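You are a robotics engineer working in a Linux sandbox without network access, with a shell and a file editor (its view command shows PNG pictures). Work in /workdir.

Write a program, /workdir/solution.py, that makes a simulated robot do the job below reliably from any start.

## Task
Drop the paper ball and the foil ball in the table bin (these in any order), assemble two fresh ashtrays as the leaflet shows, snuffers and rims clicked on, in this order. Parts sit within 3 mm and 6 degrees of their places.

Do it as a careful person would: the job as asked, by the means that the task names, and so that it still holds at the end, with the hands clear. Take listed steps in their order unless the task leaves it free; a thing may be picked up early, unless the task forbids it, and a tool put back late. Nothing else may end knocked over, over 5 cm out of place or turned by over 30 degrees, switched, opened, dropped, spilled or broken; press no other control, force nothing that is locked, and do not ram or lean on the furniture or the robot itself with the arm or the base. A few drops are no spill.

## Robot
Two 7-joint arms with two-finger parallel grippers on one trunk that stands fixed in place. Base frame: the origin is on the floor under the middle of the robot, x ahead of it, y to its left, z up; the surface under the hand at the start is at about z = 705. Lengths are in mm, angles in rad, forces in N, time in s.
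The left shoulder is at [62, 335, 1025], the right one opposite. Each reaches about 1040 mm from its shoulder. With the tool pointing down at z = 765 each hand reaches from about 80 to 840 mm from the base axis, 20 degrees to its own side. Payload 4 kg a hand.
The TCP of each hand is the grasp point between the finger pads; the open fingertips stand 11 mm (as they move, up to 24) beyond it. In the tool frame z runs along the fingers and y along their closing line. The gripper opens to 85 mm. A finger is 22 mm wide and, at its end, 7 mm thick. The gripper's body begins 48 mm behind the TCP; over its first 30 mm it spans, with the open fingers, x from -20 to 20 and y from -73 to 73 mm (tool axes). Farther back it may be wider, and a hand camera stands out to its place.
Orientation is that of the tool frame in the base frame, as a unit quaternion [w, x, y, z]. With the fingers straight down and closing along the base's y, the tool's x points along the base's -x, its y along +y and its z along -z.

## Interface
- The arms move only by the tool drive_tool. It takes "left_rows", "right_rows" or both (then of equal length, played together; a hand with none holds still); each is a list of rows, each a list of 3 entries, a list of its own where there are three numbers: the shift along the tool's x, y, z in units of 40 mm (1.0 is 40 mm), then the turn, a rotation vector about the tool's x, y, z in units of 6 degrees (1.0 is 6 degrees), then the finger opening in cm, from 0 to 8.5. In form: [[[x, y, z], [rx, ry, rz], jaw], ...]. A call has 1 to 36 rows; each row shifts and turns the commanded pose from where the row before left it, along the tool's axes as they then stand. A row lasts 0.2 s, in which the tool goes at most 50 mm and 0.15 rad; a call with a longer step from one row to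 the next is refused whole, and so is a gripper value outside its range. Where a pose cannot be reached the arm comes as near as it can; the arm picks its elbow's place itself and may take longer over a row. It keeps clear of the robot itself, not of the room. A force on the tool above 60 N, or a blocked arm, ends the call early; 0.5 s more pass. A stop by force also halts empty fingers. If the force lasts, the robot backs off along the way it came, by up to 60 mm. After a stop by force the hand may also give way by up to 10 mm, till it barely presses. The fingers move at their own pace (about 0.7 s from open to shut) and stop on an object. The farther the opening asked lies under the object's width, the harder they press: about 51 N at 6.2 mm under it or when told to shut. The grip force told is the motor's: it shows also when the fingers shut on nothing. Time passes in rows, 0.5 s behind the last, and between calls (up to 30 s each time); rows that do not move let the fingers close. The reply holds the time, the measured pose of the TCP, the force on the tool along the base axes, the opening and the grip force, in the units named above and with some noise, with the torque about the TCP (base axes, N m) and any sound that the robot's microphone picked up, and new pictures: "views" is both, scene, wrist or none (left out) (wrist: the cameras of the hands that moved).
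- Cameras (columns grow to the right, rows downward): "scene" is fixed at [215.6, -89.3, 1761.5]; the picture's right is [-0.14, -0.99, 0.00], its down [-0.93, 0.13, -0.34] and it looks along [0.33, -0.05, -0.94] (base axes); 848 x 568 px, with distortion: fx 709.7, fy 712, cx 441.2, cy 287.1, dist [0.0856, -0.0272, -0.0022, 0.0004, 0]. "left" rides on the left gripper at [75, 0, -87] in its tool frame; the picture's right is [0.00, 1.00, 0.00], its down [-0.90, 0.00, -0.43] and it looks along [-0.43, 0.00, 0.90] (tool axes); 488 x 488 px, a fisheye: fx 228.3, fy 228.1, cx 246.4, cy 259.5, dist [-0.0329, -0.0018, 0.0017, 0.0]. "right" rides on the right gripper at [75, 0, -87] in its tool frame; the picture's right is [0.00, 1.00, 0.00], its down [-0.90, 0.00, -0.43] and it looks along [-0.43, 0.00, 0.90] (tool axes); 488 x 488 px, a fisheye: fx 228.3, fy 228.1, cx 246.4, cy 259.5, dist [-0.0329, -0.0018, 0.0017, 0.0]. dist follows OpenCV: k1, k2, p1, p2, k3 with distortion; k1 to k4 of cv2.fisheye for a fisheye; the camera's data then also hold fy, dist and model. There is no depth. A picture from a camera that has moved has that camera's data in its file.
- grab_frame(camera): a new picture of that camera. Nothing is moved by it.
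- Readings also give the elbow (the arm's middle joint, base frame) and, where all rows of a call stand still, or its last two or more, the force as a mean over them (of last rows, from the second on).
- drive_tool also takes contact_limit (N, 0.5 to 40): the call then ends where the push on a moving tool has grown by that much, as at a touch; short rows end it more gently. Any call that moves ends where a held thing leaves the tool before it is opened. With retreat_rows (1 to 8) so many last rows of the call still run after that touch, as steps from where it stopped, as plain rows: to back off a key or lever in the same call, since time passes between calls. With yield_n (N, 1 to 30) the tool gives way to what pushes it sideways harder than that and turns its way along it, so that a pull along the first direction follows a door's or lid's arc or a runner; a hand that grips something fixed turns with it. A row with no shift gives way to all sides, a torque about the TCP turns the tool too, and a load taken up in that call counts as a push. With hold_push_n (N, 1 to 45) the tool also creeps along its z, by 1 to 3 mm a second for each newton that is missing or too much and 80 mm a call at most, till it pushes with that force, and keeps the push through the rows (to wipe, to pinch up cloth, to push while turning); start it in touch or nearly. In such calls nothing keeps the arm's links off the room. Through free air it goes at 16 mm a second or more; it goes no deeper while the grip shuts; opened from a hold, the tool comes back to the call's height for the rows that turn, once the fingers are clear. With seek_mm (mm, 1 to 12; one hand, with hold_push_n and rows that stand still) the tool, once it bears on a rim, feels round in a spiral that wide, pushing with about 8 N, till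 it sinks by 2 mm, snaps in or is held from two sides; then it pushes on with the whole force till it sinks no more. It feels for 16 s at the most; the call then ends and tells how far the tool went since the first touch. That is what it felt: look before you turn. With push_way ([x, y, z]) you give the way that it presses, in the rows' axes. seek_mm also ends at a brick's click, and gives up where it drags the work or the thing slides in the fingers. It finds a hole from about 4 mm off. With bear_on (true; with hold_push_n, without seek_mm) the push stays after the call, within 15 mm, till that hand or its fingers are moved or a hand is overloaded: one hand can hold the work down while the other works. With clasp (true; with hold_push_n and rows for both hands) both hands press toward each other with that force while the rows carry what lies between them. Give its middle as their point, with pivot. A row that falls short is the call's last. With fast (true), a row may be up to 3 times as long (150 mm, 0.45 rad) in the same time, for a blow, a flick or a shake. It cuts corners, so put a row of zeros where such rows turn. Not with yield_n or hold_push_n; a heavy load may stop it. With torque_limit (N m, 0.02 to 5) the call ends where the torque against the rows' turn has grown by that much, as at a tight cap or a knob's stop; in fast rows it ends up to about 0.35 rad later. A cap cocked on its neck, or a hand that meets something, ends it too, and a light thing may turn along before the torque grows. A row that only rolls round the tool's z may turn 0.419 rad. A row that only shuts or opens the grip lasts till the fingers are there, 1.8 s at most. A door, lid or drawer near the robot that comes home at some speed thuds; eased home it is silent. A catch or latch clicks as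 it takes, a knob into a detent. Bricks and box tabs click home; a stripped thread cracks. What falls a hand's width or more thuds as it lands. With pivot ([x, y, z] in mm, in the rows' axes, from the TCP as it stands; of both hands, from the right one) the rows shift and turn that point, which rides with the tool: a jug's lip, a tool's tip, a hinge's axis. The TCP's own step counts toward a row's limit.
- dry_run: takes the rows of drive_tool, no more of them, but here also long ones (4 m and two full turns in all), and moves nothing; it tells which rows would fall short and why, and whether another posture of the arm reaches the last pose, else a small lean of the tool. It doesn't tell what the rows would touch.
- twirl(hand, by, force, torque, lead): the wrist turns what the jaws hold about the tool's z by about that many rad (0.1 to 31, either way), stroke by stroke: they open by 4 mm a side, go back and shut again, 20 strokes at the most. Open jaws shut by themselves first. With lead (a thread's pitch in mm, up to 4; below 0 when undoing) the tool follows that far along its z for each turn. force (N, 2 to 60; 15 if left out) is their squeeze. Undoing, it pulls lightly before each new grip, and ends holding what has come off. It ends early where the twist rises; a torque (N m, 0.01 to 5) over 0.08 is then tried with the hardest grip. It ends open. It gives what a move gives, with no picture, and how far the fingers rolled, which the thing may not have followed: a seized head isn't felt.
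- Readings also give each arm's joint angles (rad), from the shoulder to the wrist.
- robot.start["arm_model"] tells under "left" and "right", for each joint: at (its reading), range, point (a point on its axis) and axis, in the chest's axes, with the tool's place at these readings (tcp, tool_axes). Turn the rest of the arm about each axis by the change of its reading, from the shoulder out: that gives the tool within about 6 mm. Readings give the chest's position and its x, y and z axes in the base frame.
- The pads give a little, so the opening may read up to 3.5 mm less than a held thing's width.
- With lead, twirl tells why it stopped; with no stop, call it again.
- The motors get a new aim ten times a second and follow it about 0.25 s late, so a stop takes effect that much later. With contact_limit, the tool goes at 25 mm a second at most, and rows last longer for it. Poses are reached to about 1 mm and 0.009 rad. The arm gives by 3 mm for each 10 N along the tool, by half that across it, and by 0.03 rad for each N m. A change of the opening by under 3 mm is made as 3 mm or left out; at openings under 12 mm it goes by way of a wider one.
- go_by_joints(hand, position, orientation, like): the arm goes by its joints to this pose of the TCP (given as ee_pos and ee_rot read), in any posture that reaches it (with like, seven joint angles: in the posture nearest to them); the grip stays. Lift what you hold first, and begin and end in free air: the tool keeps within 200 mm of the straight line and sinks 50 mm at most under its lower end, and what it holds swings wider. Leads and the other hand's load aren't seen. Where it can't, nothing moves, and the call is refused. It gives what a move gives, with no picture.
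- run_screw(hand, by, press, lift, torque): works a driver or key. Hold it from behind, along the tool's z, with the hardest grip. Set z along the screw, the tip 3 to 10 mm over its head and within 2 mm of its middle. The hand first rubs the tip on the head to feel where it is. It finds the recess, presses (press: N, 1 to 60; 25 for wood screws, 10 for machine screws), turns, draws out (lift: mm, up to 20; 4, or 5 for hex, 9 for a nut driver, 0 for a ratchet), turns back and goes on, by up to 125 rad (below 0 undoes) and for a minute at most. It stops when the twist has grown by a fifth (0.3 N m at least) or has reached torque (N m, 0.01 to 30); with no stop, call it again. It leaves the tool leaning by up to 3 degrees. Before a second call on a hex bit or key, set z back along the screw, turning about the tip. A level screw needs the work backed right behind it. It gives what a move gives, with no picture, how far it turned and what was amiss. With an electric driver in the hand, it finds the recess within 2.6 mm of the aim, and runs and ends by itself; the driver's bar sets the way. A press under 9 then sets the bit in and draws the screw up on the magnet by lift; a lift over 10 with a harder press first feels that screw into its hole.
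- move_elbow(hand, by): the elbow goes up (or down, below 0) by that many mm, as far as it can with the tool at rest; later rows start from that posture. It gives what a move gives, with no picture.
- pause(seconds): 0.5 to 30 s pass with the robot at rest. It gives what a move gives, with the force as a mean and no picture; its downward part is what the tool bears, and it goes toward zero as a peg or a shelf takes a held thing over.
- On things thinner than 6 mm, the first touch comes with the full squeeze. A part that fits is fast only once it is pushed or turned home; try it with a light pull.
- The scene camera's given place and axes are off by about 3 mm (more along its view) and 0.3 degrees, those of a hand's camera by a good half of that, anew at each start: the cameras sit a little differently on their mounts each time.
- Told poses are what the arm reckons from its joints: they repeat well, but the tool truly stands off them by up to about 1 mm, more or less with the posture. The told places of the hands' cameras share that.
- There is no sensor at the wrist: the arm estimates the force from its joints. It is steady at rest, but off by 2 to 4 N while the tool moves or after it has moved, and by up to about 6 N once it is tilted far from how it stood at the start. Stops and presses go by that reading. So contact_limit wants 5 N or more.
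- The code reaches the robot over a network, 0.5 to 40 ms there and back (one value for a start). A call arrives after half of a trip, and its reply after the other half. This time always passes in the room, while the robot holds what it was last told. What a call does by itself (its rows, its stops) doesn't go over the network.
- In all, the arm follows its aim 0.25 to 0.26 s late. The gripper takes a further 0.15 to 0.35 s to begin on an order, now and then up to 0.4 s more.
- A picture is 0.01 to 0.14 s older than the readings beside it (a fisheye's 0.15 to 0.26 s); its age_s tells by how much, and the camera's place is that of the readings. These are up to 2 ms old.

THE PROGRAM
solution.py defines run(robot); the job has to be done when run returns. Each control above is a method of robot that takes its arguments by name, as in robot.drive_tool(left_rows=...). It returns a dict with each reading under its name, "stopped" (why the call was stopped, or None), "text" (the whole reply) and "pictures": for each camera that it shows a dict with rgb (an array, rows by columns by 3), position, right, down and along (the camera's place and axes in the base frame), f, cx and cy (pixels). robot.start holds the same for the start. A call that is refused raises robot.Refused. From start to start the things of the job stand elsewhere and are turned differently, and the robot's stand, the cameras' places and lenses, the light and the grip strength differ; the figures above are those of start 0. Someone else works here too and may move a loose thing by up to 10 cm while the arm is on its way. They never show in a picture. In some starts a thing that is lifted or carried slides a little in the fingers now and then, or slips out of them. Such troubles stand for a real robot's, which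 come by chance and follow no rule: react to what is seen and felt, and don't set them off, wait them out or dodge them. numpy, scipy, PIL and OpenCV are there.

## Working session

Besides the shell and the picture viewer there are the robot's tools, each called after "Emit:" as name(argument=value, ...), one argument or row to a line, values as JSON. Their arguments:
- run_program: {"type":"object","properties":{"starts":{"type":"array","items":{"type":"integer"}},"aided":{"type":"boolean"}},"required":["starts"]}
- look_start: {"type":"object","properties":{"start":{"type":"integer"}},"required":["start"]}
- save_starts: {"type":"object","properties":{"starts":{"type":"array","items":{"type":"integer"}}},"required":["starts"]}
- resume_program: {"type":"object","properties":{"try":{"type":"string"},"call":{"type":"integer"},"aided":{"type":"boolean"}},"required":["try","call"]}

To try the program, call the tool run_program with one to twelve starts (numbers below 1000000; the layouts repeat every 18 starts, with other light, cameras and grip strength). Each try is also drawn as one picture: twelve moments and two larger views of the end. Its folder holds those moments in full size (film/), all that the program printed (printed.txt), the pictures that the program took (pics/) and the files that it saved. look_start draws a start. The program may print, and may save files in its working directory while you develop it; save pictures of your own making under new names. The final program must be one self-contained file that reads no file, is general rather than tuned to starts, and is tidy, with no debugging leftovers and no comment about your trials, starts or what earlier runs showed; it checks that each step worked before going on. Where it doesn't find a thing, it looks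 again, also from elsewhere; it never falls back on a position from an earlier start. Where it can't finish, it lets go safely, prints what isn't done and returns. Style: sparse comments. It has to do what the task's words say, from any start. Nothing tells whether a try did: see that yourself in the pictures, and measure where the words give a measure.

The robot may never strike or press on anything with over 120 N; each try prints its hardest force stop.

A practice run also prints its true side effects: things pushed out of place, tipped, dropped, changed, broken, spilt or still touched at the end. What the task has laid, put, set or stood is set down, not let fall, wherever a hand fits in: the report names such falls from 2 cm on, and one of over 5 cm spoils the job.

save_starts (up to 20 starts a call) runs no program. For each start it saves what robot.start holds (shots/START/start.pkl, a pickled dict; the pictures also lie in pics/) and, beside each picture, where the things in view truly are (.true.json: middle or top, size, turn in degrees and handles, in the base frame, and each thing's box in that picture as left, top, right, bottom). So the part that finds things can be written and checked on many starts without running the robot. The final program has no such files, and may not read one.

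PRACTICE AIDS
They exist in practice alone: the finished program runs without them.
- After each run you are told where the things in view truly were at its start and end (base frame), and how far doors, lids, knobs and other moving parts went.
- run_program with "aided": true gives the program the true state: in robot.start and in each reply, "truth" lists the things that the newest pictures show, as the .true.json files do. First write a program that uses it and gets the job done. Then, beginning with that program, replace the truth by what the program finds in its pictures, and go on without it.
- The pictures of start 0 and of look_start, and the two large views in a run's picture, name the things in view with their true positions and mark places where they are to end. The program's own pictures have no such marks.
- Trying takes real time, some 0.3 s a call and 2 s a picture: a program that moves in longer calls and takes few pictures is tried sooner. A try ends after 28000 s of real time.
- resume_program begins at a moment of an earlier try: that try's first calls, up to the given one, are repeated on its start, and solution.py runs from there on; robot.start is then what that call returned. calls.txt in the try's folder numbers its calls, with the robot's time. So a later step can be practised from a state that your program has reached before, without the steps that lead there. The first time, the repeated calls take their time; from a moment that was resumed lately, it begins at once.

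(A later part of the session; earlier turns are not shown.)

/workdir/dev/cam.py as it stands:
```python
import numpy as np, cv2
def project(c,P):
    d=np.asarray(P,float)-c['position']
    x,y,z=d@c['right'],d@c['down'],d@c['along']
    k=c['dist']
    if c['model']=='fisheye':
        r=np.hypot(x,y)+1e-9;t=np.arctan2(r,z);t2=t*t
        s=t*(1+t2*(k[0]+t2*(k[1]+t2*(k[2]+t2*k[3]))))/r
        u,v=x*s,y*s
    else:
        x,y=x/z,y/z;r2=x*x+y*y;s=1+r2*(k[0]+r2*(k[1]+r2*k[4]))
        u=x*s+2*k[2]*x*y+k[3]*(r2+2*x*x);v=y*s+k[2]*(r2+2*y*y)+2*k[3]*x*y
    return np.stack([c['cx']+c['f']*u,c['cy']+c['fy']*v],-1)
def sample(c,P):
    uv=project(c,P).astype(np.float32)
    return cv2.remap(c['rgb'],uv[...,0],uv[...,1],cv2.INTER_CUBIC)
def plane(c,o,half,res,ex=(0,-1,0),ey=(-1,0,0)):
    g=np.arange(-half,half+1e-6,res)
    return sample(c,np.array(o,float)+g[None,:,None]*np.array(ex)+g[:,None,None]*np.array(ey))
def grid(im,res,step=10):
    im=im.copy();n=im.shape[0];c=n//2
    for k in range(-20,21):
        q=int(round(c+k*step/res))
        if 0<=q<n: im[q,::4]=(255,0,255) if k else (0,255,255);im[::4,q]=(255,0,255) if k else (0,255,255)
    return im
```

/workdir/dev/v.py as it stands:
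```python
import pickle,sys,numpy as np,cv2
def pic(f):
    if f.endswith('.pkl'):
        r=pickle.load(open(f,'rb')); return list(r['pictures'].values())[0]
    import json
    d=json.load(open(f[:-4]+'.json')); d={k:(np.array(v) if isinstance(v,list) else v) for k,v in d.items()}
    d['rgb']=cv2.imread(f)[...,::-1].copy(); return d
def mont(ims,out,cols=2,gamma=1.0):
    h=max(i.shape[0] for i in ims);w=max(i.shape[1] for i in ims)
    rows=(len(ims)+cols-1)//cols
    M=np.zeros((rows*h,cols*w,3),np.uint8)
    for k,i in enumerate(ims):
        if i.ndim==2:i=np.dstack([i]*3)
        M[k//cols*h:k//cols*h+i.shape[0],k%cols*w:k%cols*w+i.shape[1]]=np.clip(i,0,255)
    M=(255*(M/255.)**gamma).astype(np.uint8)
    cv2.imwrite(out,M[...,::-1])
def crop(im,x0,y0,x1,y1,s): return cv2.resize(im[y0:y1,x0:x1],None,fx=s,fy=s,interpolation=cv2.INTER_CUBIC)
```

Emit:
run_program(
  starts=[19,20,21,22,25,28,29,32,33,34],
  aided=true,
)

```text
start 19: the program ran to its end; ended at 163 s after 136 calls; force stops 0; side effects: none; picture: runs/006_start19/film.png
truly, at the start (base frame, mm): paper ball middle [755.0, -70.0, 720.0], turned -76.0 degrees; table bin middle [726.0, -279.0, 755.0], turned -86.0 degrees; foil ball middle [748.0, -127.0, 720.0], turned 45.0 degrees; ashtray stand middle [581.0, -104.0, 716.0], turned -87.0 degrees; steel dish middle [493.0, 85.0, 730.0], turned -15.0 degrees; black liner middle [608.0, 102.0, 731.0], turned -90.0 degrees; steel grate middle [633.0, 252.0, 720.0], turned 44.0 degrees; steel dish middle [483.0, -297.0, 730.0], turned -91.0 degrees; black liner middle [601.0, -299.0, 731.0], turned -91.0 degrees; steel grate middle [599.0, -431.0, 720.0], turned -91.0 degrees; brass snuffer middle [534.0, 201.0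, 722.0], turned -15.0 degrees; notched rim middle [483.0, 292.0, 719.0], turned 174.0 degrees; brass snuffer middle [544.0, -364.0, 722.0], turned 179.0 degrees; notched rim middle [452.0, -430.0, 720.0], turned -158.0 degrees; green parts board middle [540.0, -364.0, 709.0], turned -91.0 degrees; green parts board middle [548.0, 168.0, 709.0], turned -90.0 degrees
truly, at the end (base frame, mm): paper ball middle [755.0, -70.0, 720.0], turned -76.0 degrees; table bin middle [726.0, -279.0, 755.0], turned -86.0 degrees; foil ball middle [748.0, -127.0, 720.0], turned 45.0 degrees; ashtray stand middle [581.0, -104.0, 716.0], turned -87.0 degrees; steel dish middle [493.0, 85.0, 730.0], turned -15.0 degrees; black liner middle [608.0, 102.0, 731.0], turned -90.0 degrees; steel grate middle [633.0, 252.0, 720.0], turned 44.0 degrees; steel dish middle [483.0, -297.0, 730.0], turned -91.0 degrees; black liner middle [601.0, -299.0, 731.0], turned -91.0 degrees; steel grate middle [599.0, -431.0, 720.0], turned -91.0 degrees; brass snuffer middle [534.0, 201.0, 722.0], turned -15.0 degrees; notched rim middle [483.0, 292.0, 719.0], turned 174.0 degrees; brass snuffer middle [544.0, -364.0, 722.0], turned 179.0 degrees; notched rim middle [452.0, -430.0, 720.0], turned -158.0 degrees; green parts board middle [540.0, -364.0, 709.0], turned -91.0 degrees
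[-0.419, 0.162, 0.033, 1.836, -0.009, 1.147, 0.461]
[-0.513, 0.169, -0.08, 1.826, 0.014, 1.152, 0.436]

start 20: the program ran to its end; ended at 152 s after 135 calls; force stops 0; side effects: none; picture: runs/006_start20/film.png
truly, at the start (base frame, mm): paper ball middle [639.0, 138.0, 720.0], turned -98.0 degrees; table bin middle [629.0, -103.0, 755.0], turned -86.0 degrees; foil ball middle [591.0, 13.0, 716.0], turned -47.0 degrees; ashtray stand middle [480.0, 110.0, 716.0], turned -88.0 degrees; steel dish middle [372.0, 360.0, 730.0], turned 103.0 degrees; black liner middle [565.0, 299.0, 730.0], turned 169.0 degrees; steel grate middle [548.0, 410.0, 720.0], turned 163.0 degrees; steel dish middle [367.0, -92.0, 730.0], turned 54.0 degrees; black liner middle [508.0, -102.0, 731.0], turned -90.0 degrees; steel grate middle [508.0, -234.0, 720.0], turned -90.0 degrees; brass snuffer middle [390.0, 228.0, 714.0], turned 175.0 degrees; notched rim middle [424.0, 483.0, 720.0], turned 169.0 degrees; brass snuffer middle [489.0, -316.0, 714.0], turned 0.0 degrees; notched rim middle [393.0, -234.0, 720.0], turned 180.0 degrees; green parts board middle [448.0, -168.0, 709.0], turned -90.0 degrees; shallow used ashtray middle [636.0, 112.0, 717.0], turned -98.0 degrees
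truly, at the end (base frame, mm): paper ball middle [639.0, 138.0, 720.0], turned -98.0 degrees; table bin middle [629.0, -103.0, 755.0], turned -86.0 degrees; foil ball middle [591.0, 13.0, 716.0], turned -47.0 degrees; ashtray stand middle [480.0, 110.0, 716.0], turned -88.0 degrees; steel dish middle [372.0, 360.0, 730.0], turned 103.0 degrees; black liner middle [565.0, 299.0, 730.0], turned 169.0 degrees; steel grate middle [548.0, 410.0, 720.0], turned 163.0 degrees; steel dish middle [367.0, -92.0, 730.0], turned 54.0 degrees; black liner middle [508.0, -102.0, 731.0], turned -90.0 degrees; steel grate middle [508.0, -234.0, 720.0], turned -90.0 degrees; brass snuffer middle [390.0, 228.0, 714.0], turned 175.0 degrees; notched rim middle [424.0, 483.0, 720.0], turned 169.0 degrees; brass snuffer middle [489.0, -316.0, 714.0], turned 0.0 degrees; notched rim middle [393.0, -234.0, 720.0], turned 180.0 degrees; green parts board middle [448.0, 368.0, 709.0], turned -90.0 degrees; sponge middle [650.0, 580.0, 721.0]
[-0.284, 0.159, 0.187, 1.843, -0.033, 1.143, 0.485]
[-0.614, 0.164, -0.197, 1.838, 0.031, 1.14, 0.401]

start 21: the program ran to its end; ended at 161 s after 136 calls; force stops 0; side effects: none; picture: runs/006_start21/film.png
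truly, at the start (base frame, mm): paper ball middle [575.0, -94.0, 720.0], turned -90.0 degrees; table bin middle [578.0, -280.0, 755.0], turned -85.0 degrees; foil ball middle [633.0, -186.0, 716.0], turned 102.0 degrees; ashtray stand middle [420.0, -97.0, 716.0], turned 81.0 degrees; steel dish middle [340.0, 102.0, 730.0], turned -90.0 degrees; black liner middle [509.0, 114.0, 731.0], turned 93.0 degrees; steel grate middle [453.0, 267.0, 720.0], turned -8.0 degrees; steel dish middle [313.0, -317.0, 730.0], turned -46.0 degrees; black liner middle [458.0, -302.0, 731.0], turned -90.0 degrees; steel grate middle [458.0, -434.0, 720.0], turned -90.0 degrees; brass snuffer middle [402.0, 168.0, 722.0], turned 180.0 degrees; notched rim middle [343.0, 234.0, 720.0], turned 180.0 degrees; brass snuffer middle [402.0, -368.0, 722.0], turned 180.0 degrees; notched rim middle [321.0, -479.0, 719.0], turned -128.0 degrees; green parts board middle [398.0, 168.0, 709.0], turned -90.0 degrees; green parts board middle [398.0, -368.0, 709.0], turned -90.0 degrees
truly, at the end (base frame, mm): paper ball middle [575.0, -94.0, 720.0], turned -90.0 degrees; table bin middle [578.0, -280.0, 755.0], turned -85.0 degrees; foil ball middle [633.0, -186.0, 716.0], turned 102.0 degrees; ashtray stand middle [420.0, -97.0, 716.0], turned 81.0 degrees; steel dish middle [340.0, 102.0, 730.0], turned -90.0 degrees; black liner middle [509.0, 114.0, 731.0], turned 93.0 degrees; steel grate middle [453.0, 267.0, 720.0], turned -8.0 degrees; steel dish middle [313.0, -317.0, 730.0], turned -46.0 degrees; black liner middle [458.0, -302.0, 731.0], turned -90.0 degrees; steel grate middle [458.0, -434.0, 720.0], turned -90.0 degrees; brass snuffer middle [402.0, 168.0, 722.0], turned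 180.0 degrees; notched rim middle [343.0, 234.0, 720.0], turned 180.0 degrees; brass snuffer middle [402.0, -368.0, 722.0], turned 180.0 degrees; notched rim middle [321.0, -479.0, 719.0], turned -128.0 degrees; green parts board middle [398.0, -368.0, 709.0], turned -90.0 degrees; ashtray middle [598.0, -497.0, 724.0], turned -166.0 degrees
[-0.56, 0.175, -0.143, 1.829, 0.028, 1.147, 0.41]
[-1.035, 0.225, -0.716, 1.82, 0.161, 1.15, 0.272]

start 22: the program ran to its end; ended at 167 s after 136 calls; force stops 0; side effects: none; picture: runs/006_start22/film.png
truly, at the start (base frame, mm): paper ball middle [744.0, 41.0, 720.0], turned -90.0 degrees; table bin middle [732.0, -162.0, 755.0], turned -91.0 degrees; foil ball middle [739.0, -30.0, 720.0], turned 25.0 degrees; ashtray stand middle [581.0, 8.0, 716.0], turned -93.0 degrees; steel dish middle [478.0, 212.0, 730.0], turned -90.0 degrees; black liner middle [624.0, 201.0, 731.0], turned -160.0 degrees; steel grate middle [648.0, 354.0, 719.0], turned -69.0 degrees; steel dish middle [490.0, -202.0, 730.0], turned -90.0 degrees; black liner middle [608.0, -202.0, 731.0], turned -90.0 degrees; steel grate middle [597.0, -390.0, 720.0], turned 85.0 degrees; brass snuffer middle [540.0, 278.0, 722.0], turned 180.0 degrees; notched rim middle [481.0, 344.0, 720.0], turned 180.0 degrees; brass snuffer middle [552.0, -268.0, 722.0], turned 180.0 degrees; notched rim middle [469.0, -372.0, 719.0], turned -180.0 degrees; green parts board middle [536.0, 278.0, 709.0], turned -90.0 degrees; green parts board middle [548.0, -268.0, 709.0], turned -90.0 degrees
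truly, at the end (base frame, mm): paper ball middle [744.0, 41.0, 720.0], turned -90.0 degrees; table bin middle [732.0, -162.0, 755.0], turned -91.0 degrees; foil ball middle [739.0, -30.0, 720.0], turned 25.0 degrees; ashtray stand middle [581.0, 8.0, 716.0], turned -93.0 degrees; steel dish middle [478.0, 212.0, 730.0], turned -90.0 degrees; black liner middle [624.0, 201.0, 731.0], turned -160.0 degrees; steel grate middle [648.0, 354.0, 719.0], turned -69.0 degrees; steel dish middle [490.0, -202.0, 730.0], turned -90.0 degrees; black liner middle [608.0, -202.0, 731.0], turned -90.0 degrees; steel grate middle [597.0, -390.0, 720.0], turned 85.0 degrees; brass snuffer middle [540.0, 278.0, 722.0], turned 180.0 degrees; notched rim middle [481.0, 344.0, 720.0], turned 180.0 degrees; brass snuffer middle [552.0, -268.0, 722.0], turned 180.0 degrees; notched rim middle [469.0, -372.0, 719.0], turned -180.0 degrees; green parts board middle [536.0, 278.0, 709.0], turned -90.0 degrees; green parts board middle [548.0, -268.0, 709.0], turned -90.0 degrees
[-0.529, 0.164, -0.094, 1.836, 0.01, 1.141, 0.424]
[-0.937, 0.202, -0.592, 1.822, 0.12, 1.15, 0.307]

start 25: the program ran to its end; ended at 156 s after 136 calls; force stops 0; side effects: none; picture: runs/006_start25/film.png
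truly, at the start (base frame, mm): paper ball middle [753.0, -66.0, 720.0], turned -90.0 degrees; table bin middle [730.0, -255.0, 755.0], turned -91.0 degrees; foil ball middle [697.0, -42.0, 716.0], turned 22.0 degrees; ashtray stand middle [570.0, -54.0, 716.0], turned -90.0 degrees; steel dish middle [490.0, 152.0, 730.0], turned -90.0 degrees; black liner middle [646.0, 134.0, 731.0], turned 19.0 degrees; steel grate middle [644.0, 273.0, 720.0], turned -87.0 degrees; steel dish middle [490.0, -252.0, 730.0], turned -90.0 degrees; black liner middle [608.0, -252.0, 731.0], turned -90.0 degrees; steel grate middle [608.0, -384.0, 720.0], turned -90.0 degrees; brass snuffer middle [602.0, 364.0, 714.0], turned 177.0 degrees; notched rim middle [469.0, 316.0, 719.0], turned -51.0 degrees; brass snuffer middle [552.0, -318.0, 722.0], turned 180.0 degrees; notched rim middle [465.0, -411.0, 720.0], turned -139.0 degrees; green parts board middle [548.0, 218.0, 709.0], turned -90.0 degrees; green parts board middle [548.0, -318.0, 709.0], turned -90.0 degrees
truly, at the end (base frame, mm): paper ball middle [753.0, -66.0, 720.0], turned -90.0 degrees; table bin middle [730.0, -255.0, 755.0], turned -91.0 degrees; foil ball middle [697.0, -42.0, 716.0], turned 22.0 degrees; ashtray stand middle [570.0, -54.0, 716.0], turned -90.0 degrees; steel dish middle [490.0, 152.0, 730.0], turned -90.0 degrees; black liner middle [646.0, 134.0, 731.0], turned 19.0 degrees; steel grate middle [644.0, 273.0, 720.0], turned -87.0 degrees; steel dish middle [490.0, -252.0, 730.0], turned -90.0 degrees; black liner middle [608.0, -252.0, 731.0], turned -90.0 degrees; steel grate middle [608.0, -384.0, 720.0], turned -90.0 degrees; brass snuffer middle [602.0, 364.0, 714.0], turned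 177.0 degrees; notched rim middle [469.0, 316.0, 719.0], turned -51.0 degrees; brass snuffer middle [552.0, -318.0, 722.0], turned 180.0 degrees; notched rim middle [465.0, -411.0, 720.0], turned -139.0 degrees; green parts board middle [548.0, -318.0, 709.0], turned -90.0 degrees; green parts board middle [548.0, 218.0, 709.0], turned -90.0 degrees
[-0.464, 0.166, -0.023, 1.836, 0.0, 1.141, 0.449]
[-0.532, 0.166, -0.112, 1.831, 0.026, 1.147, 0.407]

start 28: the program ran to its end; ended at 149 s after 136 calls; force stops 0; side effects: none; picture: runs/006_start28/film.png
truly, at the start (base frame, mm): paper ball middle [738.0, 88.0, 720.0], turned -71.0 degrees; table bin middle [727.0, -145.0, 755.0], turned -90.0 degrees; foil ball middle [674.0, -41.0, 716.0], turned -80.0 degrees; ashtray stand middle [529.0, 44.0, 716.0], turned 52.0 degrees; steel dish middle [454.0, 265.0, 730.0], turned 95.0 degrees; black liner middle [604.0, 256.0, 731.0], turned -94.0 degrees; steel grate middle [614.0, 388.0, 720.0], turned -94.0 degrees; steel dish middle [490.0, -152.0, 730.0], turned -90.0 degrees; black liner middle [608.0, -152.0, 731.0], turned -90.0 degrees; steel grate middle [608.0, -284.0, 720.0], turned -90.0 degrees; brass snuffer middle [632.0, 468.0, 714.0], turned 0.0 degrees; notched rim middle [475.0, 433.0, 719.0], turned 109.0 degrees; brass snuffer middle [490.0, -230.0, 722.0], turned -38.0 degrees; notched rim middle [476.0, -312.0, 720.0], turned 103.0 degrees; green parts board middle [548.0, -218.0, 709.0], turned -90.0 degrees; green parts board middle [549.0, 327.0, 709.0], turned -94.0 degrees
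truly, at the end (base frame, mm): paper ball middle [738.0, 88.0, 720.0], turned -71.0 degrees; table bin middle [747.0, -80.0, 755.0], turned -90.0 degrees; foil ball middle [674.0, -41.0, 716.0], turned -80.0 degrees; ashtray stand middle [529.0, 44.0, 716.0], turned 52.0 degrees; steel dish middle [454.0, 265.0, 730.0], turned 95.0 degrees; black liner middle [604.0, 256.0, 731.0], turned -94.0 degrees; steel grate middle [614.0, 388.0, 720.0], turned -94.0 degrees; steel dish middle [490.0, -152.0, 730.0], turned -90.0 degrees; black liner middle [608.0, -152.0, 731.0], turned -90.0 degrees; steel grate middle [608.0, -284.0, 720.0], turned -90.0 degrees; brass snuffer middle [632.0, 468.0, 714.0], turned 0.0 degrees; notched rim middle [475.0, 433.0, 719.0], turned 109.0 degrees; brass snuffer middle [490.0, -230.0, 722.0], turned -38.0 degrees; notched rim middle [476.0, -312.0, 720.0], turned 103.0 degrees; green parts board middle [549.0, 327.0, 709.0], turned -94.0 degrees; green parts board middle [548.0, -218.0, 709.0], turned -90.0 degrees
[-0.333, 0.161, 0.127, 1.838, -0.024, 1.145, 0.473]
[-0.939, 0.206, -0.588, 1.826, 0.12, 1.143, 0.314]

start 29: the program ran to its end; ended at 148 s after 136 calls; force stops 0; side effects: none; picture: runs/006_start29/film.png
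truly, at the start (base frame, mm): paper ball middle [676.0, 68.0, 720.0], turned -94.0 degrees; table bin middle [680.0, -143.0, 755.0], turned -95.0 degrees; foil ball middle [707.0, 12.0, 720.0], turned -109.0 degrees; ashtray stand middle [514.0, 44.0, 716.0], turned -85.0 degrees; steel dish middle [426.0, 229.0, 730.0], turned -13.0 degrees; black liner middle [590.0, 321.0, 731.0], turned 75.0 degrees; steel grate middle [558.0, 447.0, 719.0], turned 113.0 degrees; steel dish middle [440.0, -152.0, 730.0], turned -90.0 degrees; black liner middle [558.0, -152.0, 731.0], turned -90.0 degrees; steel grate middle [558.0, -284.0, 720.0], turned -90.0 degrees; brass snuffer middle [565.0, 170.0, 714.0], turned 160.0 degrees; notched rim middle [416.0, 441.0, 718.0], turned 120.0 degrees; brass snuffer middle [502.0, -218.0, 722.0], turned 180.0 degrees; notched rim middle [412.0, -293.0, 720.0], turned -116.0 degrees; green parts board middle [498.0, -218.0, 709.0], turned -90.0 degrees; paper scrap middle [704.0, -337.0, 715.0], its own corners [[711.0, -317.0, 717.0], [683.0, -333.0, 709.0], [698.0, -354.0, 710.0], [721.0, -338.0, 710.0]], 100% lying open
truly, at the end (base frame, mm): paper ball middle [676.0, 68.0, 720.0], turned -94.0 degrees; table bin middle [680.0, -143.0, 755.0], turned -95.0 degrees; foil ball middle [707.0, 12.0, 720.0], turned -109.0 degrees; ashtray stand middle [514.0, 44.0, 716.0], turned -85.0 degrees; steel dish middle [426.0, 229.0, 730.0], turned -13.0 degrees; black liner middle [590.0, 321.0, 731.0], turned 75.0 degrees; steel grate middle [558.0, 447.0, 719.0], turned 113.0 degrees; steel dish middle [440.0, -152.0, 730.0], turned -90.0 degrees; black liner middle [558.0, -152.0, 731.0], turned -90.0 degrees; steel grate middle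 [518.0, -292.0, 720.0], turned -89.0 degrees; brass snuffer middle [565.0, 170.0, 714.0], turned 160.0 degrees; notched rim middle [416.0, 441.0, 718.0], turned 120.0 degrees; brass snuffer middle [502.0, -218.0, 722.0], turned 180.0 degrees; notched rim middle [412.0, -293.0, 720.0], turned -116.0 degrees; green parts board middle [498.0, 318.0, 709.0], turned -90.0 degrees; green parts board middle [498.0, -218.0, 709.0], turned -90.0 degrees
[-0.307, 0.157, 0.162, 1.843, -0.031, 1.141, 0.478]
[-0.571, 0.169, -0.147, 1.836, 0.021, 1.136, 0.417]

start 32: the program ran to its end; ended at 164 s after 135 calls; force stops 0; side effects: none; picture: runs/006_start32/film.png
truly, at the start (base frame, mm): paper ball middle [752.0, -122.0, 720.0], turned -58.0 degrees; table bin middle [730.0, -309.0, 755.0], turned -89.0 degrees; foil ball middle [691.0, -120.0, 716.0], turned -163.0 degrees; ashtray stand middle [523.0, -109.0, 716.0], turned -90.0 degrees; steel dish middle [490.0, 102.0, 730.0], turned -90.0 degrees; black liner middle [662.0, 99.0, 730.0], turned 146.0 degrees; steel grate middle [640.0, 287.0, 720.0], turned -178.0 degrees; steel dish middle [486.0, -305.0, 730.0], turned -89.0 degrees; black liner middle [604.0, -304.0, 731.0], turned -89.0 degrees; steel grate middle [605.0, -436.0, 720.0], turned -89.0 degrees; brass snuffer middle [465.0, 175.0, 722.0], turned -46.0 degrees; notched rim middle [486.0, 300.0, 719.0], turned 15.0 degrees; brass snuffer middle [549.0, -371.0, 722.0], turned -179.0 degrees; notched rim middle [478.0, -468.0, 720.0], turned -26.0 degrees; green parts board middle [545.0, -371.0, 709.0], turned -89.0 degrees; green parts board middle [548.0, 168.0, 709.0], turned -90.0 degrees
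truly, at the end (base frame, mm): paper ball middle [752.0, -122.0, 720.0], turned -58.0 degrees; table bin middle [730.0, -309.0, 755.0], turned -89.0 degrees; foil ball middle [691.0, -120.0, 716.0], turned -163.0 degrees; ashtray stand middle [523.0, -109.0, 716.0], turned -90.0 degrees; steel dish middle [550.0, 131.0, 730.0], turned -89.0 degrees; black liner middle [662.0, 99.0, 730.0], turned 146.0 degrees; steel grate middle [640.0, 287.0, 720.0], turned -178.0 degrees; steel dish middle [486.0, -305.0, 730.0], turned -89.0 degrees; black liner middle [604.0, -304.0, 731.0], turned -89.0 degrees; steel grate middle [605.0, -436.0, 720.0], turned -89.0 degrees; brass snuffer middle [465.0, 175.0, 722.0], turned -46.0 degrees; notched rim middle [486.0, 300.0, 719.0], turned 15.0 degrees; brass snuffer middle [549.0, -371.0, 722.0], turned -179.0 degrees; notched rim middle [478.0, -468.0, 720.0], turned -26.0 degrees; green parts board middle [545.0, -371.0, 709.0], turned -89.0 degrees
[-0.473, 0.162, -0.031, 1.834, 0.002, 1.145, 0.442]
[-0.499, 0.161, -0.065, 1.838, 0.009, 1.141, 0.433]

start 33: the program ran to its end; ended at 161 s after 136 calls; force stops 0; side effects: none; picture: runs/006_start33/film.png
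truly, at the start (base frame, mm): paper ball middle [559.0, 10.0, 720.0], turned -100.0 degrees; table bin middle [574.0, -200.0, 755.0], turned -93.0 degrees; foil ball middle [647.0, 20.0, 716.0], turned 167.0 degrees; ashtray stand middle [400.0, 4.0, 716.0], turned -90.0 degrees; steel dish middle [340.0, 202.0, 730.0], turned -90.0 degrees; black liner middle [458.0, 202.0, 731.0], turned -90.0 degrees; steel grate middle [505.0, 314.0, 720.0], turned 160.0 degrees; steel dish middle [336.0, -190.0, 730.0], turned -91.0 degrees; black liner middle [454.0, -191.0, 731.0], turned -91.0 degrees; steel grate middle [452.0, -323.0, 720.0], turned -91.0 degrees; brass snuffer middle [437.0, 410.0, 714.0], turned -5.0 degrees; notched rim middle [328.0, 331.0, 720.0], turned -68.0 degrees; brass snuffer middle [368.0, -273.0, 722.0], turned -140.0 degrees; notched rim middle [316.0, -386.0, 718.0], turned -3.0 degrees; paper tissue middle [625.0, 260.0, 706.0], its own corners [[709.0, 364.0, 706.0], [521.0, 345.0, 705.0], [541.0, 156.0, 706.0], [729.0, 175.0, 706.0]], 100% lying open; green parts board middle [398.0, 268.0, 709.0], turned -90.0 degrees
truly, at the end (base frame, mm): paper ball middle [559.0, 10.0, 720.0], turned -100.0 degrees; table bin middle [574.0, -200.0, 755.0], turned -93.0 degrees; foil ball middle [647.0, 20.0, 716.0], turned 167.0 degrees; ashtray stand middle [400.0, 4.0, 716.0], turned -90.0 degrees; steel dish middle [340.0, 202.0, 730.0], turned -90.0 degrees; black liner middle [458.0, 202.0, 731.0], turned -90.0 degrees; steel grate middle [505.0, 314.0, 720.0], turned 160.0 degrees; steel dish middle [336.0, -190.0, 730.0], turned -91.0 degrees; black liner middle [454.0, -191.0, 731.0], turned -91.0 degrees; steel grate middle [452.0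, -323.0, 720.0], turned -91.0 degrees; brass snuffer middle [437.0, 410.0, 714.0], turned -5.0 degrees; notched rim middle [328.0, 331.0, 720.0], turned -68.0 degrees; brass snuffer middle [368.0, -273.0, 722.0], turned -140.0 degrees; notched rim middle [316.0, -386.0, 718.0], turned -3.0 degrees; sponge middle [600.0, 480.0, 721.0]; green parts board middle [398.0, 268.0, 709.0], turned -90.0 degrees
[-0.049, 0.166, 0.466, 1.852, -0.086, 1.147, 0.543]
[-0.606, 0.169, -0.19, 1.829, 0.037, 1.147, 0.398]

start 34: the program ran to its end; ended at 153 s after 136 calls; force stops 0; side effects: none; picture: runs/006_start34/film.png
truly, at the start (base frame, mm): paper ball middle [629.0, 67.0, 720.0], turned -58.0 degrees; table bin middle [621.0, -132.0, 755.0], turned -88.0 degrees; foil ball middle [657.0, 23.0, 720.0], turned -58.0 degrees; ashtray stand middle [454.0, 46.0, 716.0], turned -96.0 degrees; steel dish middle [390.0, 252.0, 730.0], turned -90.0 degrees; black liner middle [508.0, 252.0, 731.0], turned -90.0 degrees; steel grate middle [554.0, 370.0, 720.0], turned 22.0 degrees; steel dish middle [367.0, -142.0, 730.0], turned 86.0 degrees; black liner middle [496.0, -153.0, 731.0], turned -91.0 degrees; steel grate middle [495.0, -285.0, 720.0], turned -91.0 degrees; brass snuffer middle [468.0, 349.0, 722.0], turned 49.0 degrees; notched rim middle [385.0, 435.0, 720.0], turned -178.0 degrees; brass snuffer middle [440.0, -219.0, 722.0], turned 179.0 degrees; notched rim middle [355.0, -313.0, 720.0], turned 33.0 degrees; green parts board middle [436.0, -219.0, 709.0], turned -91.0 degrees; green parts board middle [448.0, 318.0, 709.0], turned -90.0 degrees
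truly, at the end (base frame, mm): paper ball middle [629.0, 67.0, 720.0], turned -58.0 degrees; table bin middle [621.0, -132.0, 755.0], turned -88.0 degrees; foil ball middle [657.0, 23.0, 720.0], turned -58.0 degrees; ashtray stand middle [454.0, 46.0, 716.0], turned -96.0 degrees; steel dish middle [390.0, 252.0, 730.0], turned -90.0 degrees; black liner middle [508.0, 252.0, 731.0], turned -90.0 degrees; steel grate middle [554.0, 370.0, 720.0], turned 22.0 degrees; steel dish middle [367.0, -142.0, 730.0], turned 86.0 degrees; black liner middle [496.0, -153.0, 731.0], turned -91.0 degrees; steel grate middle [495.0, -285.0, 720.0], turned -91.0 degrees; brass snuffer middle [468.0, 349.0, 722.0], turned 49.0 degrees; notched rim middle [385.0, 435.0, 720.0], turned -178.0 degrees; brass snuffer middle [440.0, -219.0, 722.0], turned 179.0 degrees; notched rim middle [355.0, -313.0, 720.0], turned 33.0 degrees; green parts board middle [448.0, 318.0, 709.0], turned -90.0 degrees; sponge middle [650.0, 530.0, 721.0]
[-0.489, 0.168, -0.052, 1.831, 0.007, 1.15, 0.435]
[-0.874, 0.201, -0.513, 1.822, 0.106, 1.147, 0.332]
```

```bash
cd /workdir/dev; python3 -c "
from v import *
from cam import *
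S=[19,20,21,22,25,28,29,32,33,34]
P=lambda s,n:pic(f'../runs/006_start{s}/{n}.pkl')
mont([P(s,n)['rgb'] for s in (19,29,33) for n in ('survey_left','survey_mid','survey_right')],'../view/a.png',3,1)
ims=[]
for n,nm in (('paper_top_right','paper ball'),('foil_top_right','foil ball'),('snuffer_top_left','snuffer'),('snuffer_obl_left','snuffer')):
  for s in S:
    r=pickle.load(open(f'../runs/006_start{s}/{n}.pkl','rb'));c=P(s,n)
    t=max([t for t in r['truth'] if nm in t['name']],key=lambda t:t['centre'][1])
    h=40 if 'ball' in nm else 20
    ims.append(plane(c,t['centre'],h,h/80))
mont(ims,'../view/b.png',10,1)
"
```

```text
(no output)
```

View /workdir/view/a.png

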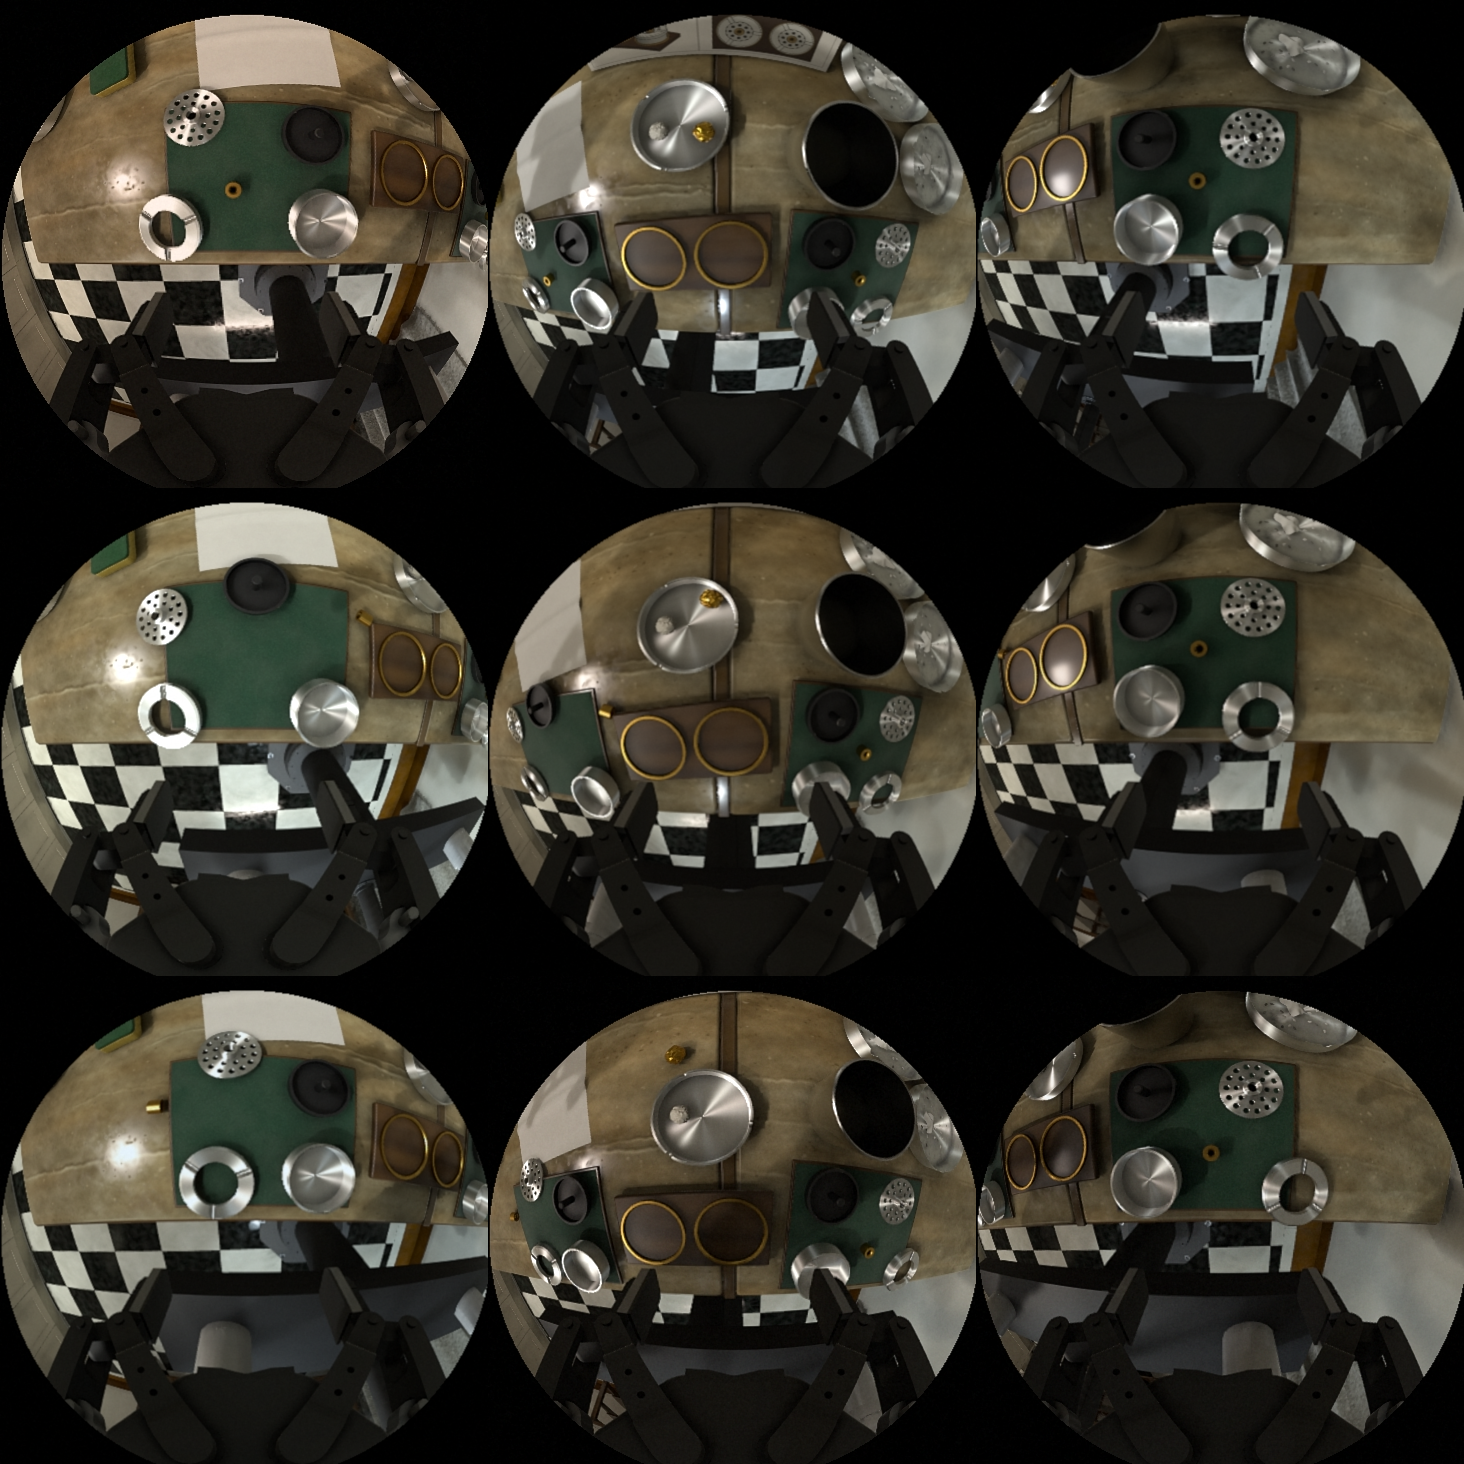

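View /workdir/view/b.png

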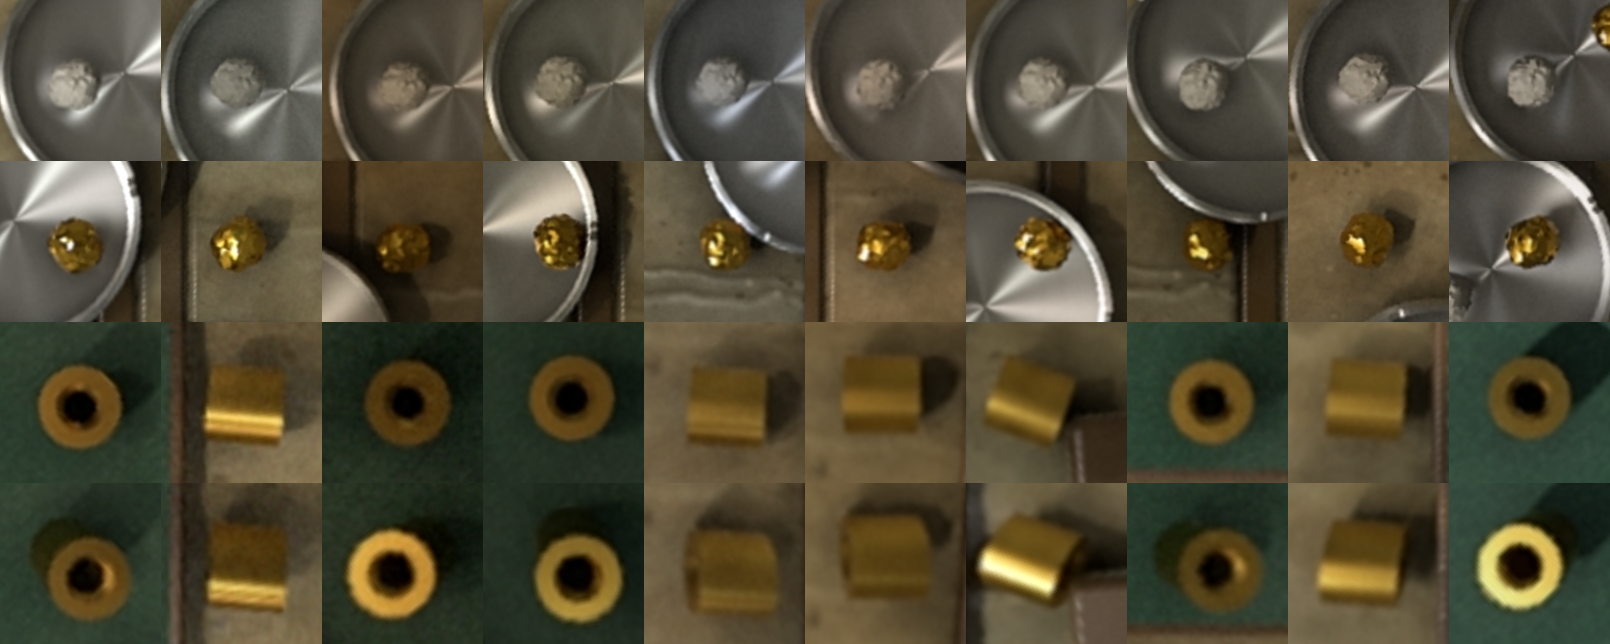

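```bash
cd /workdir/dev; cat > stats.py <<'E'
from v import *
from cam import *
np.set_printoptions(precision=2,suppress=True,linewidth=200)
S=[19,20,21,22,25,28,29,32,33,34]
def L(s,n):
    r=pickle.load(open(f'../runs/006_start{s}/{n}.pkl','rb'));return list(r['pictures'].values())[0],r['truth']
def ring(c,o,r0,r1):
    a=np.linspace(0,6.28,60);r=np.linspace(r0,r1,5)
    return sample(c,np.array(o,float)+r[:,None,None]*np.stack([np.cos(a),np.sin(a),0*a],-1)).reshape(-1,3)
def white(rgb):
    px=cv2.blur(rgb,(5,5)).reshape(-1,3).astype(float);px=px[px.max(1)<245]
    b=px[:,2];return np.median(px[b>np.percentile(b,92)],0)
for s in S[:7]:
  for side in ('left','right'):
    w=white(pic(f'../runs/006_start{s}/pics/000_{side}.png')['rgb'])
    out=[]
    def get(tr,nm):
        l=sorted([t for t in tr if nm in t['name']],key=lambda t:t['centre'][1]);return np.array(l[-1 if side=='left' else 0]['centre'])
    for n,nm,dz,r0,r1 in (('dish_top','steel dish',17,5,35),('liner_top','liner',0,10,35),('snuffer_top','snuffer',9,6.5,8),('dish_top','board',4,20,30),('calib0','stand',-11,120,130)):
        c,tr=L(s,n+'_'+side);m=np.median(ring(c,get(tr,nm)+[0,0,dz],r0,r1),0)
        out.append('%s %s'%(nm[-5:],m/w))
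    print(s,side[0],w,*out, [int(np.median(L(s,n+'_'+side)[0]['rgb'][420:460,220:270,1])) for n in ('dish_top','liner_top','calib0')])
ims=[]
for s in (19,25):
    c,tr=L(s,'bin_top_right');t=[t for t in tr if 'bin' in t['name']][0]
    ims.append(grid(plane(c,np.array(t['centre'])+[0,0,50],80,.4),.4))
    c,tr=L(s,'paper_top_right');print([t for t in tr if 'ashtray' in t['name'] and 'stand' not in t['name']])
    t=[t for t in tr if 'paper ball' in t['name']][0]
    ims.append(grid(plane(c,np.array(t['centre'])+[0,-26,9],80,.4),.4))
    c,tr=L(s,'rim_obl_left');t=max([t for t in tr if 'rim' in t['name']],key=lambda t:t['centre'][1])
    ims.append(plane(c,t['centre'],60,.3))
mont(ims,'../view/a.png',3,.7)
import json
print([t for t in json.load(open('../shots/13/pics/000_scene.true.json'))['things'] if t['name']=='ashtray'])
E
python3 stats.py
```

```text
19 l [169. 155. 139.]  dish [0.69 0.68 0.67] liner [0.21 0.21 0.21] uffer [0.66 0.52 0.21] board [0.29 0.42 0.35] stand [0.62 0.55 0.42] [16, 19, 16]
19 r [146. 147. 139.]  dish [0.66 0.66 0.67] liner [0.13 0.13 0.13] uffer [0.52 0.4  0.14] board [0.12 0.19 0.14] stand [0.6  0.54 0.42] [17, 22, 15]
20 l [162. 155. 140.]  dish [0.71 0.71 0.71] liner [0.12 0.12 0.11] uffer [0.65 0.49 0.19] board [0.24 0.35 0.29] stand [0.57 0.52 0.41] [16, 17, 16]
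20 r [159. 160. 146.]  dish [0.53 0.53 0.53] liner [0.13 0.13 0.13] uffer [0.48 0.38 0.15] board [0.15 0.24 0.19] stand [0.54 0.49 0.39] [20, 17, 16]
21 l [161. 147. 122.]  dish [0.61 0.6  0.58] liner [0.16 0.15 0.15] uffer [0.5  0.37 0.11] board [0.24 0.33 0.26] stand [0.67 0.61 0.5 ] [18, 20, 17]
21 r [134. 125. 105.]  dish [0.67 0.66 0.66] liner [0.14 0.13 0.12] uffer [0.56 0.42 0.13] board [0.2  0.29 0.22] stand [0.51 0.45 0.33] [15, 15, 10]
22 l [154. 143. 125.]  dish [0.62 0.62 0.61] liner [0.14 0.13 0.13] uffer [0.6  0.47 0.18] board [0.21 0.31 0.24] stand [0.56 0.52 0.4 ] [11, 17, 15]
22 r [136. 136. 119.]  dish [0.71 0.71 0.69] liner [0.16 0.15 0.15] uffer [0.44 0.33 0.11] board [0.18 0.27 0.2 ] stand [0.6  0.54 0.43] [18, 17, 15]
25 l [162. 156. 146.]  dish [0.62 0.62 0.63] liner [0.17 0.18 0.18] uffer [0.6  0.47 0.21] board [0.26 0.38 0.33] stand [0.56 0.51 0.39] [15, 18, 17]
25 r [143. 144. 137.]  dish [0.59 0.6  0.61] liner [0.13 0.12 0.14] uffer [0.4  0.31 0.11] board [0.11 0.18 0.14] stand [0.58 0.52 0.42] [17, 18, 13]
28 l [151. 147. 130.]  dish [0.93 0.94 0.95] liner [0.24 0.24 0.25] uffer [0.59 0.45 0.15] board [0.4  0.55 0.46] stand [0.61 0.53 0.4 ] [21, 20, 15]
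28 r [168. 157. 138.]  dish [0.65 0.65 0.67] liner [0.15 0.14 0.14] uffer [0.33 0.26 0.09] board [0.23 0.34 0.28] stand [0.57 0.52 0.41] [23, 17, 15]
29 l [171. 172. 157.]  dish [0.73 0.74 0.75] liner [0.22 0.22 0.23] uffer [0.49 0.36 0.13] board [0.3  0.42 0.36] stand [0.6  0.55 0.43] [24, 25, 20]
29 r [137. 134. 120.]  dish [0.61 0.6  0.6 ] liner [0.15 0.15 0.15] uffer [0.45 0.34 0.11] board [0.13 0.21 0.15] stand [0.66 0.59 0.48] [16, 17, 15]
[{'name': 'shallow used ashtray', 'centre': [761.0, -95.0, 717.0], 'size': [125.0, 125.0, 24.0], 'yaw': -76.0, 'tilt': 0, 'foot_top_z': [705.0, 729.0]}]
[{'name': 'shallow used ashtray', 'centre': [753.0, -92.0, 717.0], 'size': [125.0, 125.0, 24.0], 'yaw': -90.0, 'tilt': 0, 'foot_top_z': [705.0, 729.0]}]
[{'name': 'ashtray', 'centre': [748.0, -497.0, 724.0], 'size': [155.0, 155.0, 38.0], 'yaw': -166.0, 'tilt': 0, 'foot_top_z': [705.0, 743.0], 'box': [632, 299, 730, 390]}]
```

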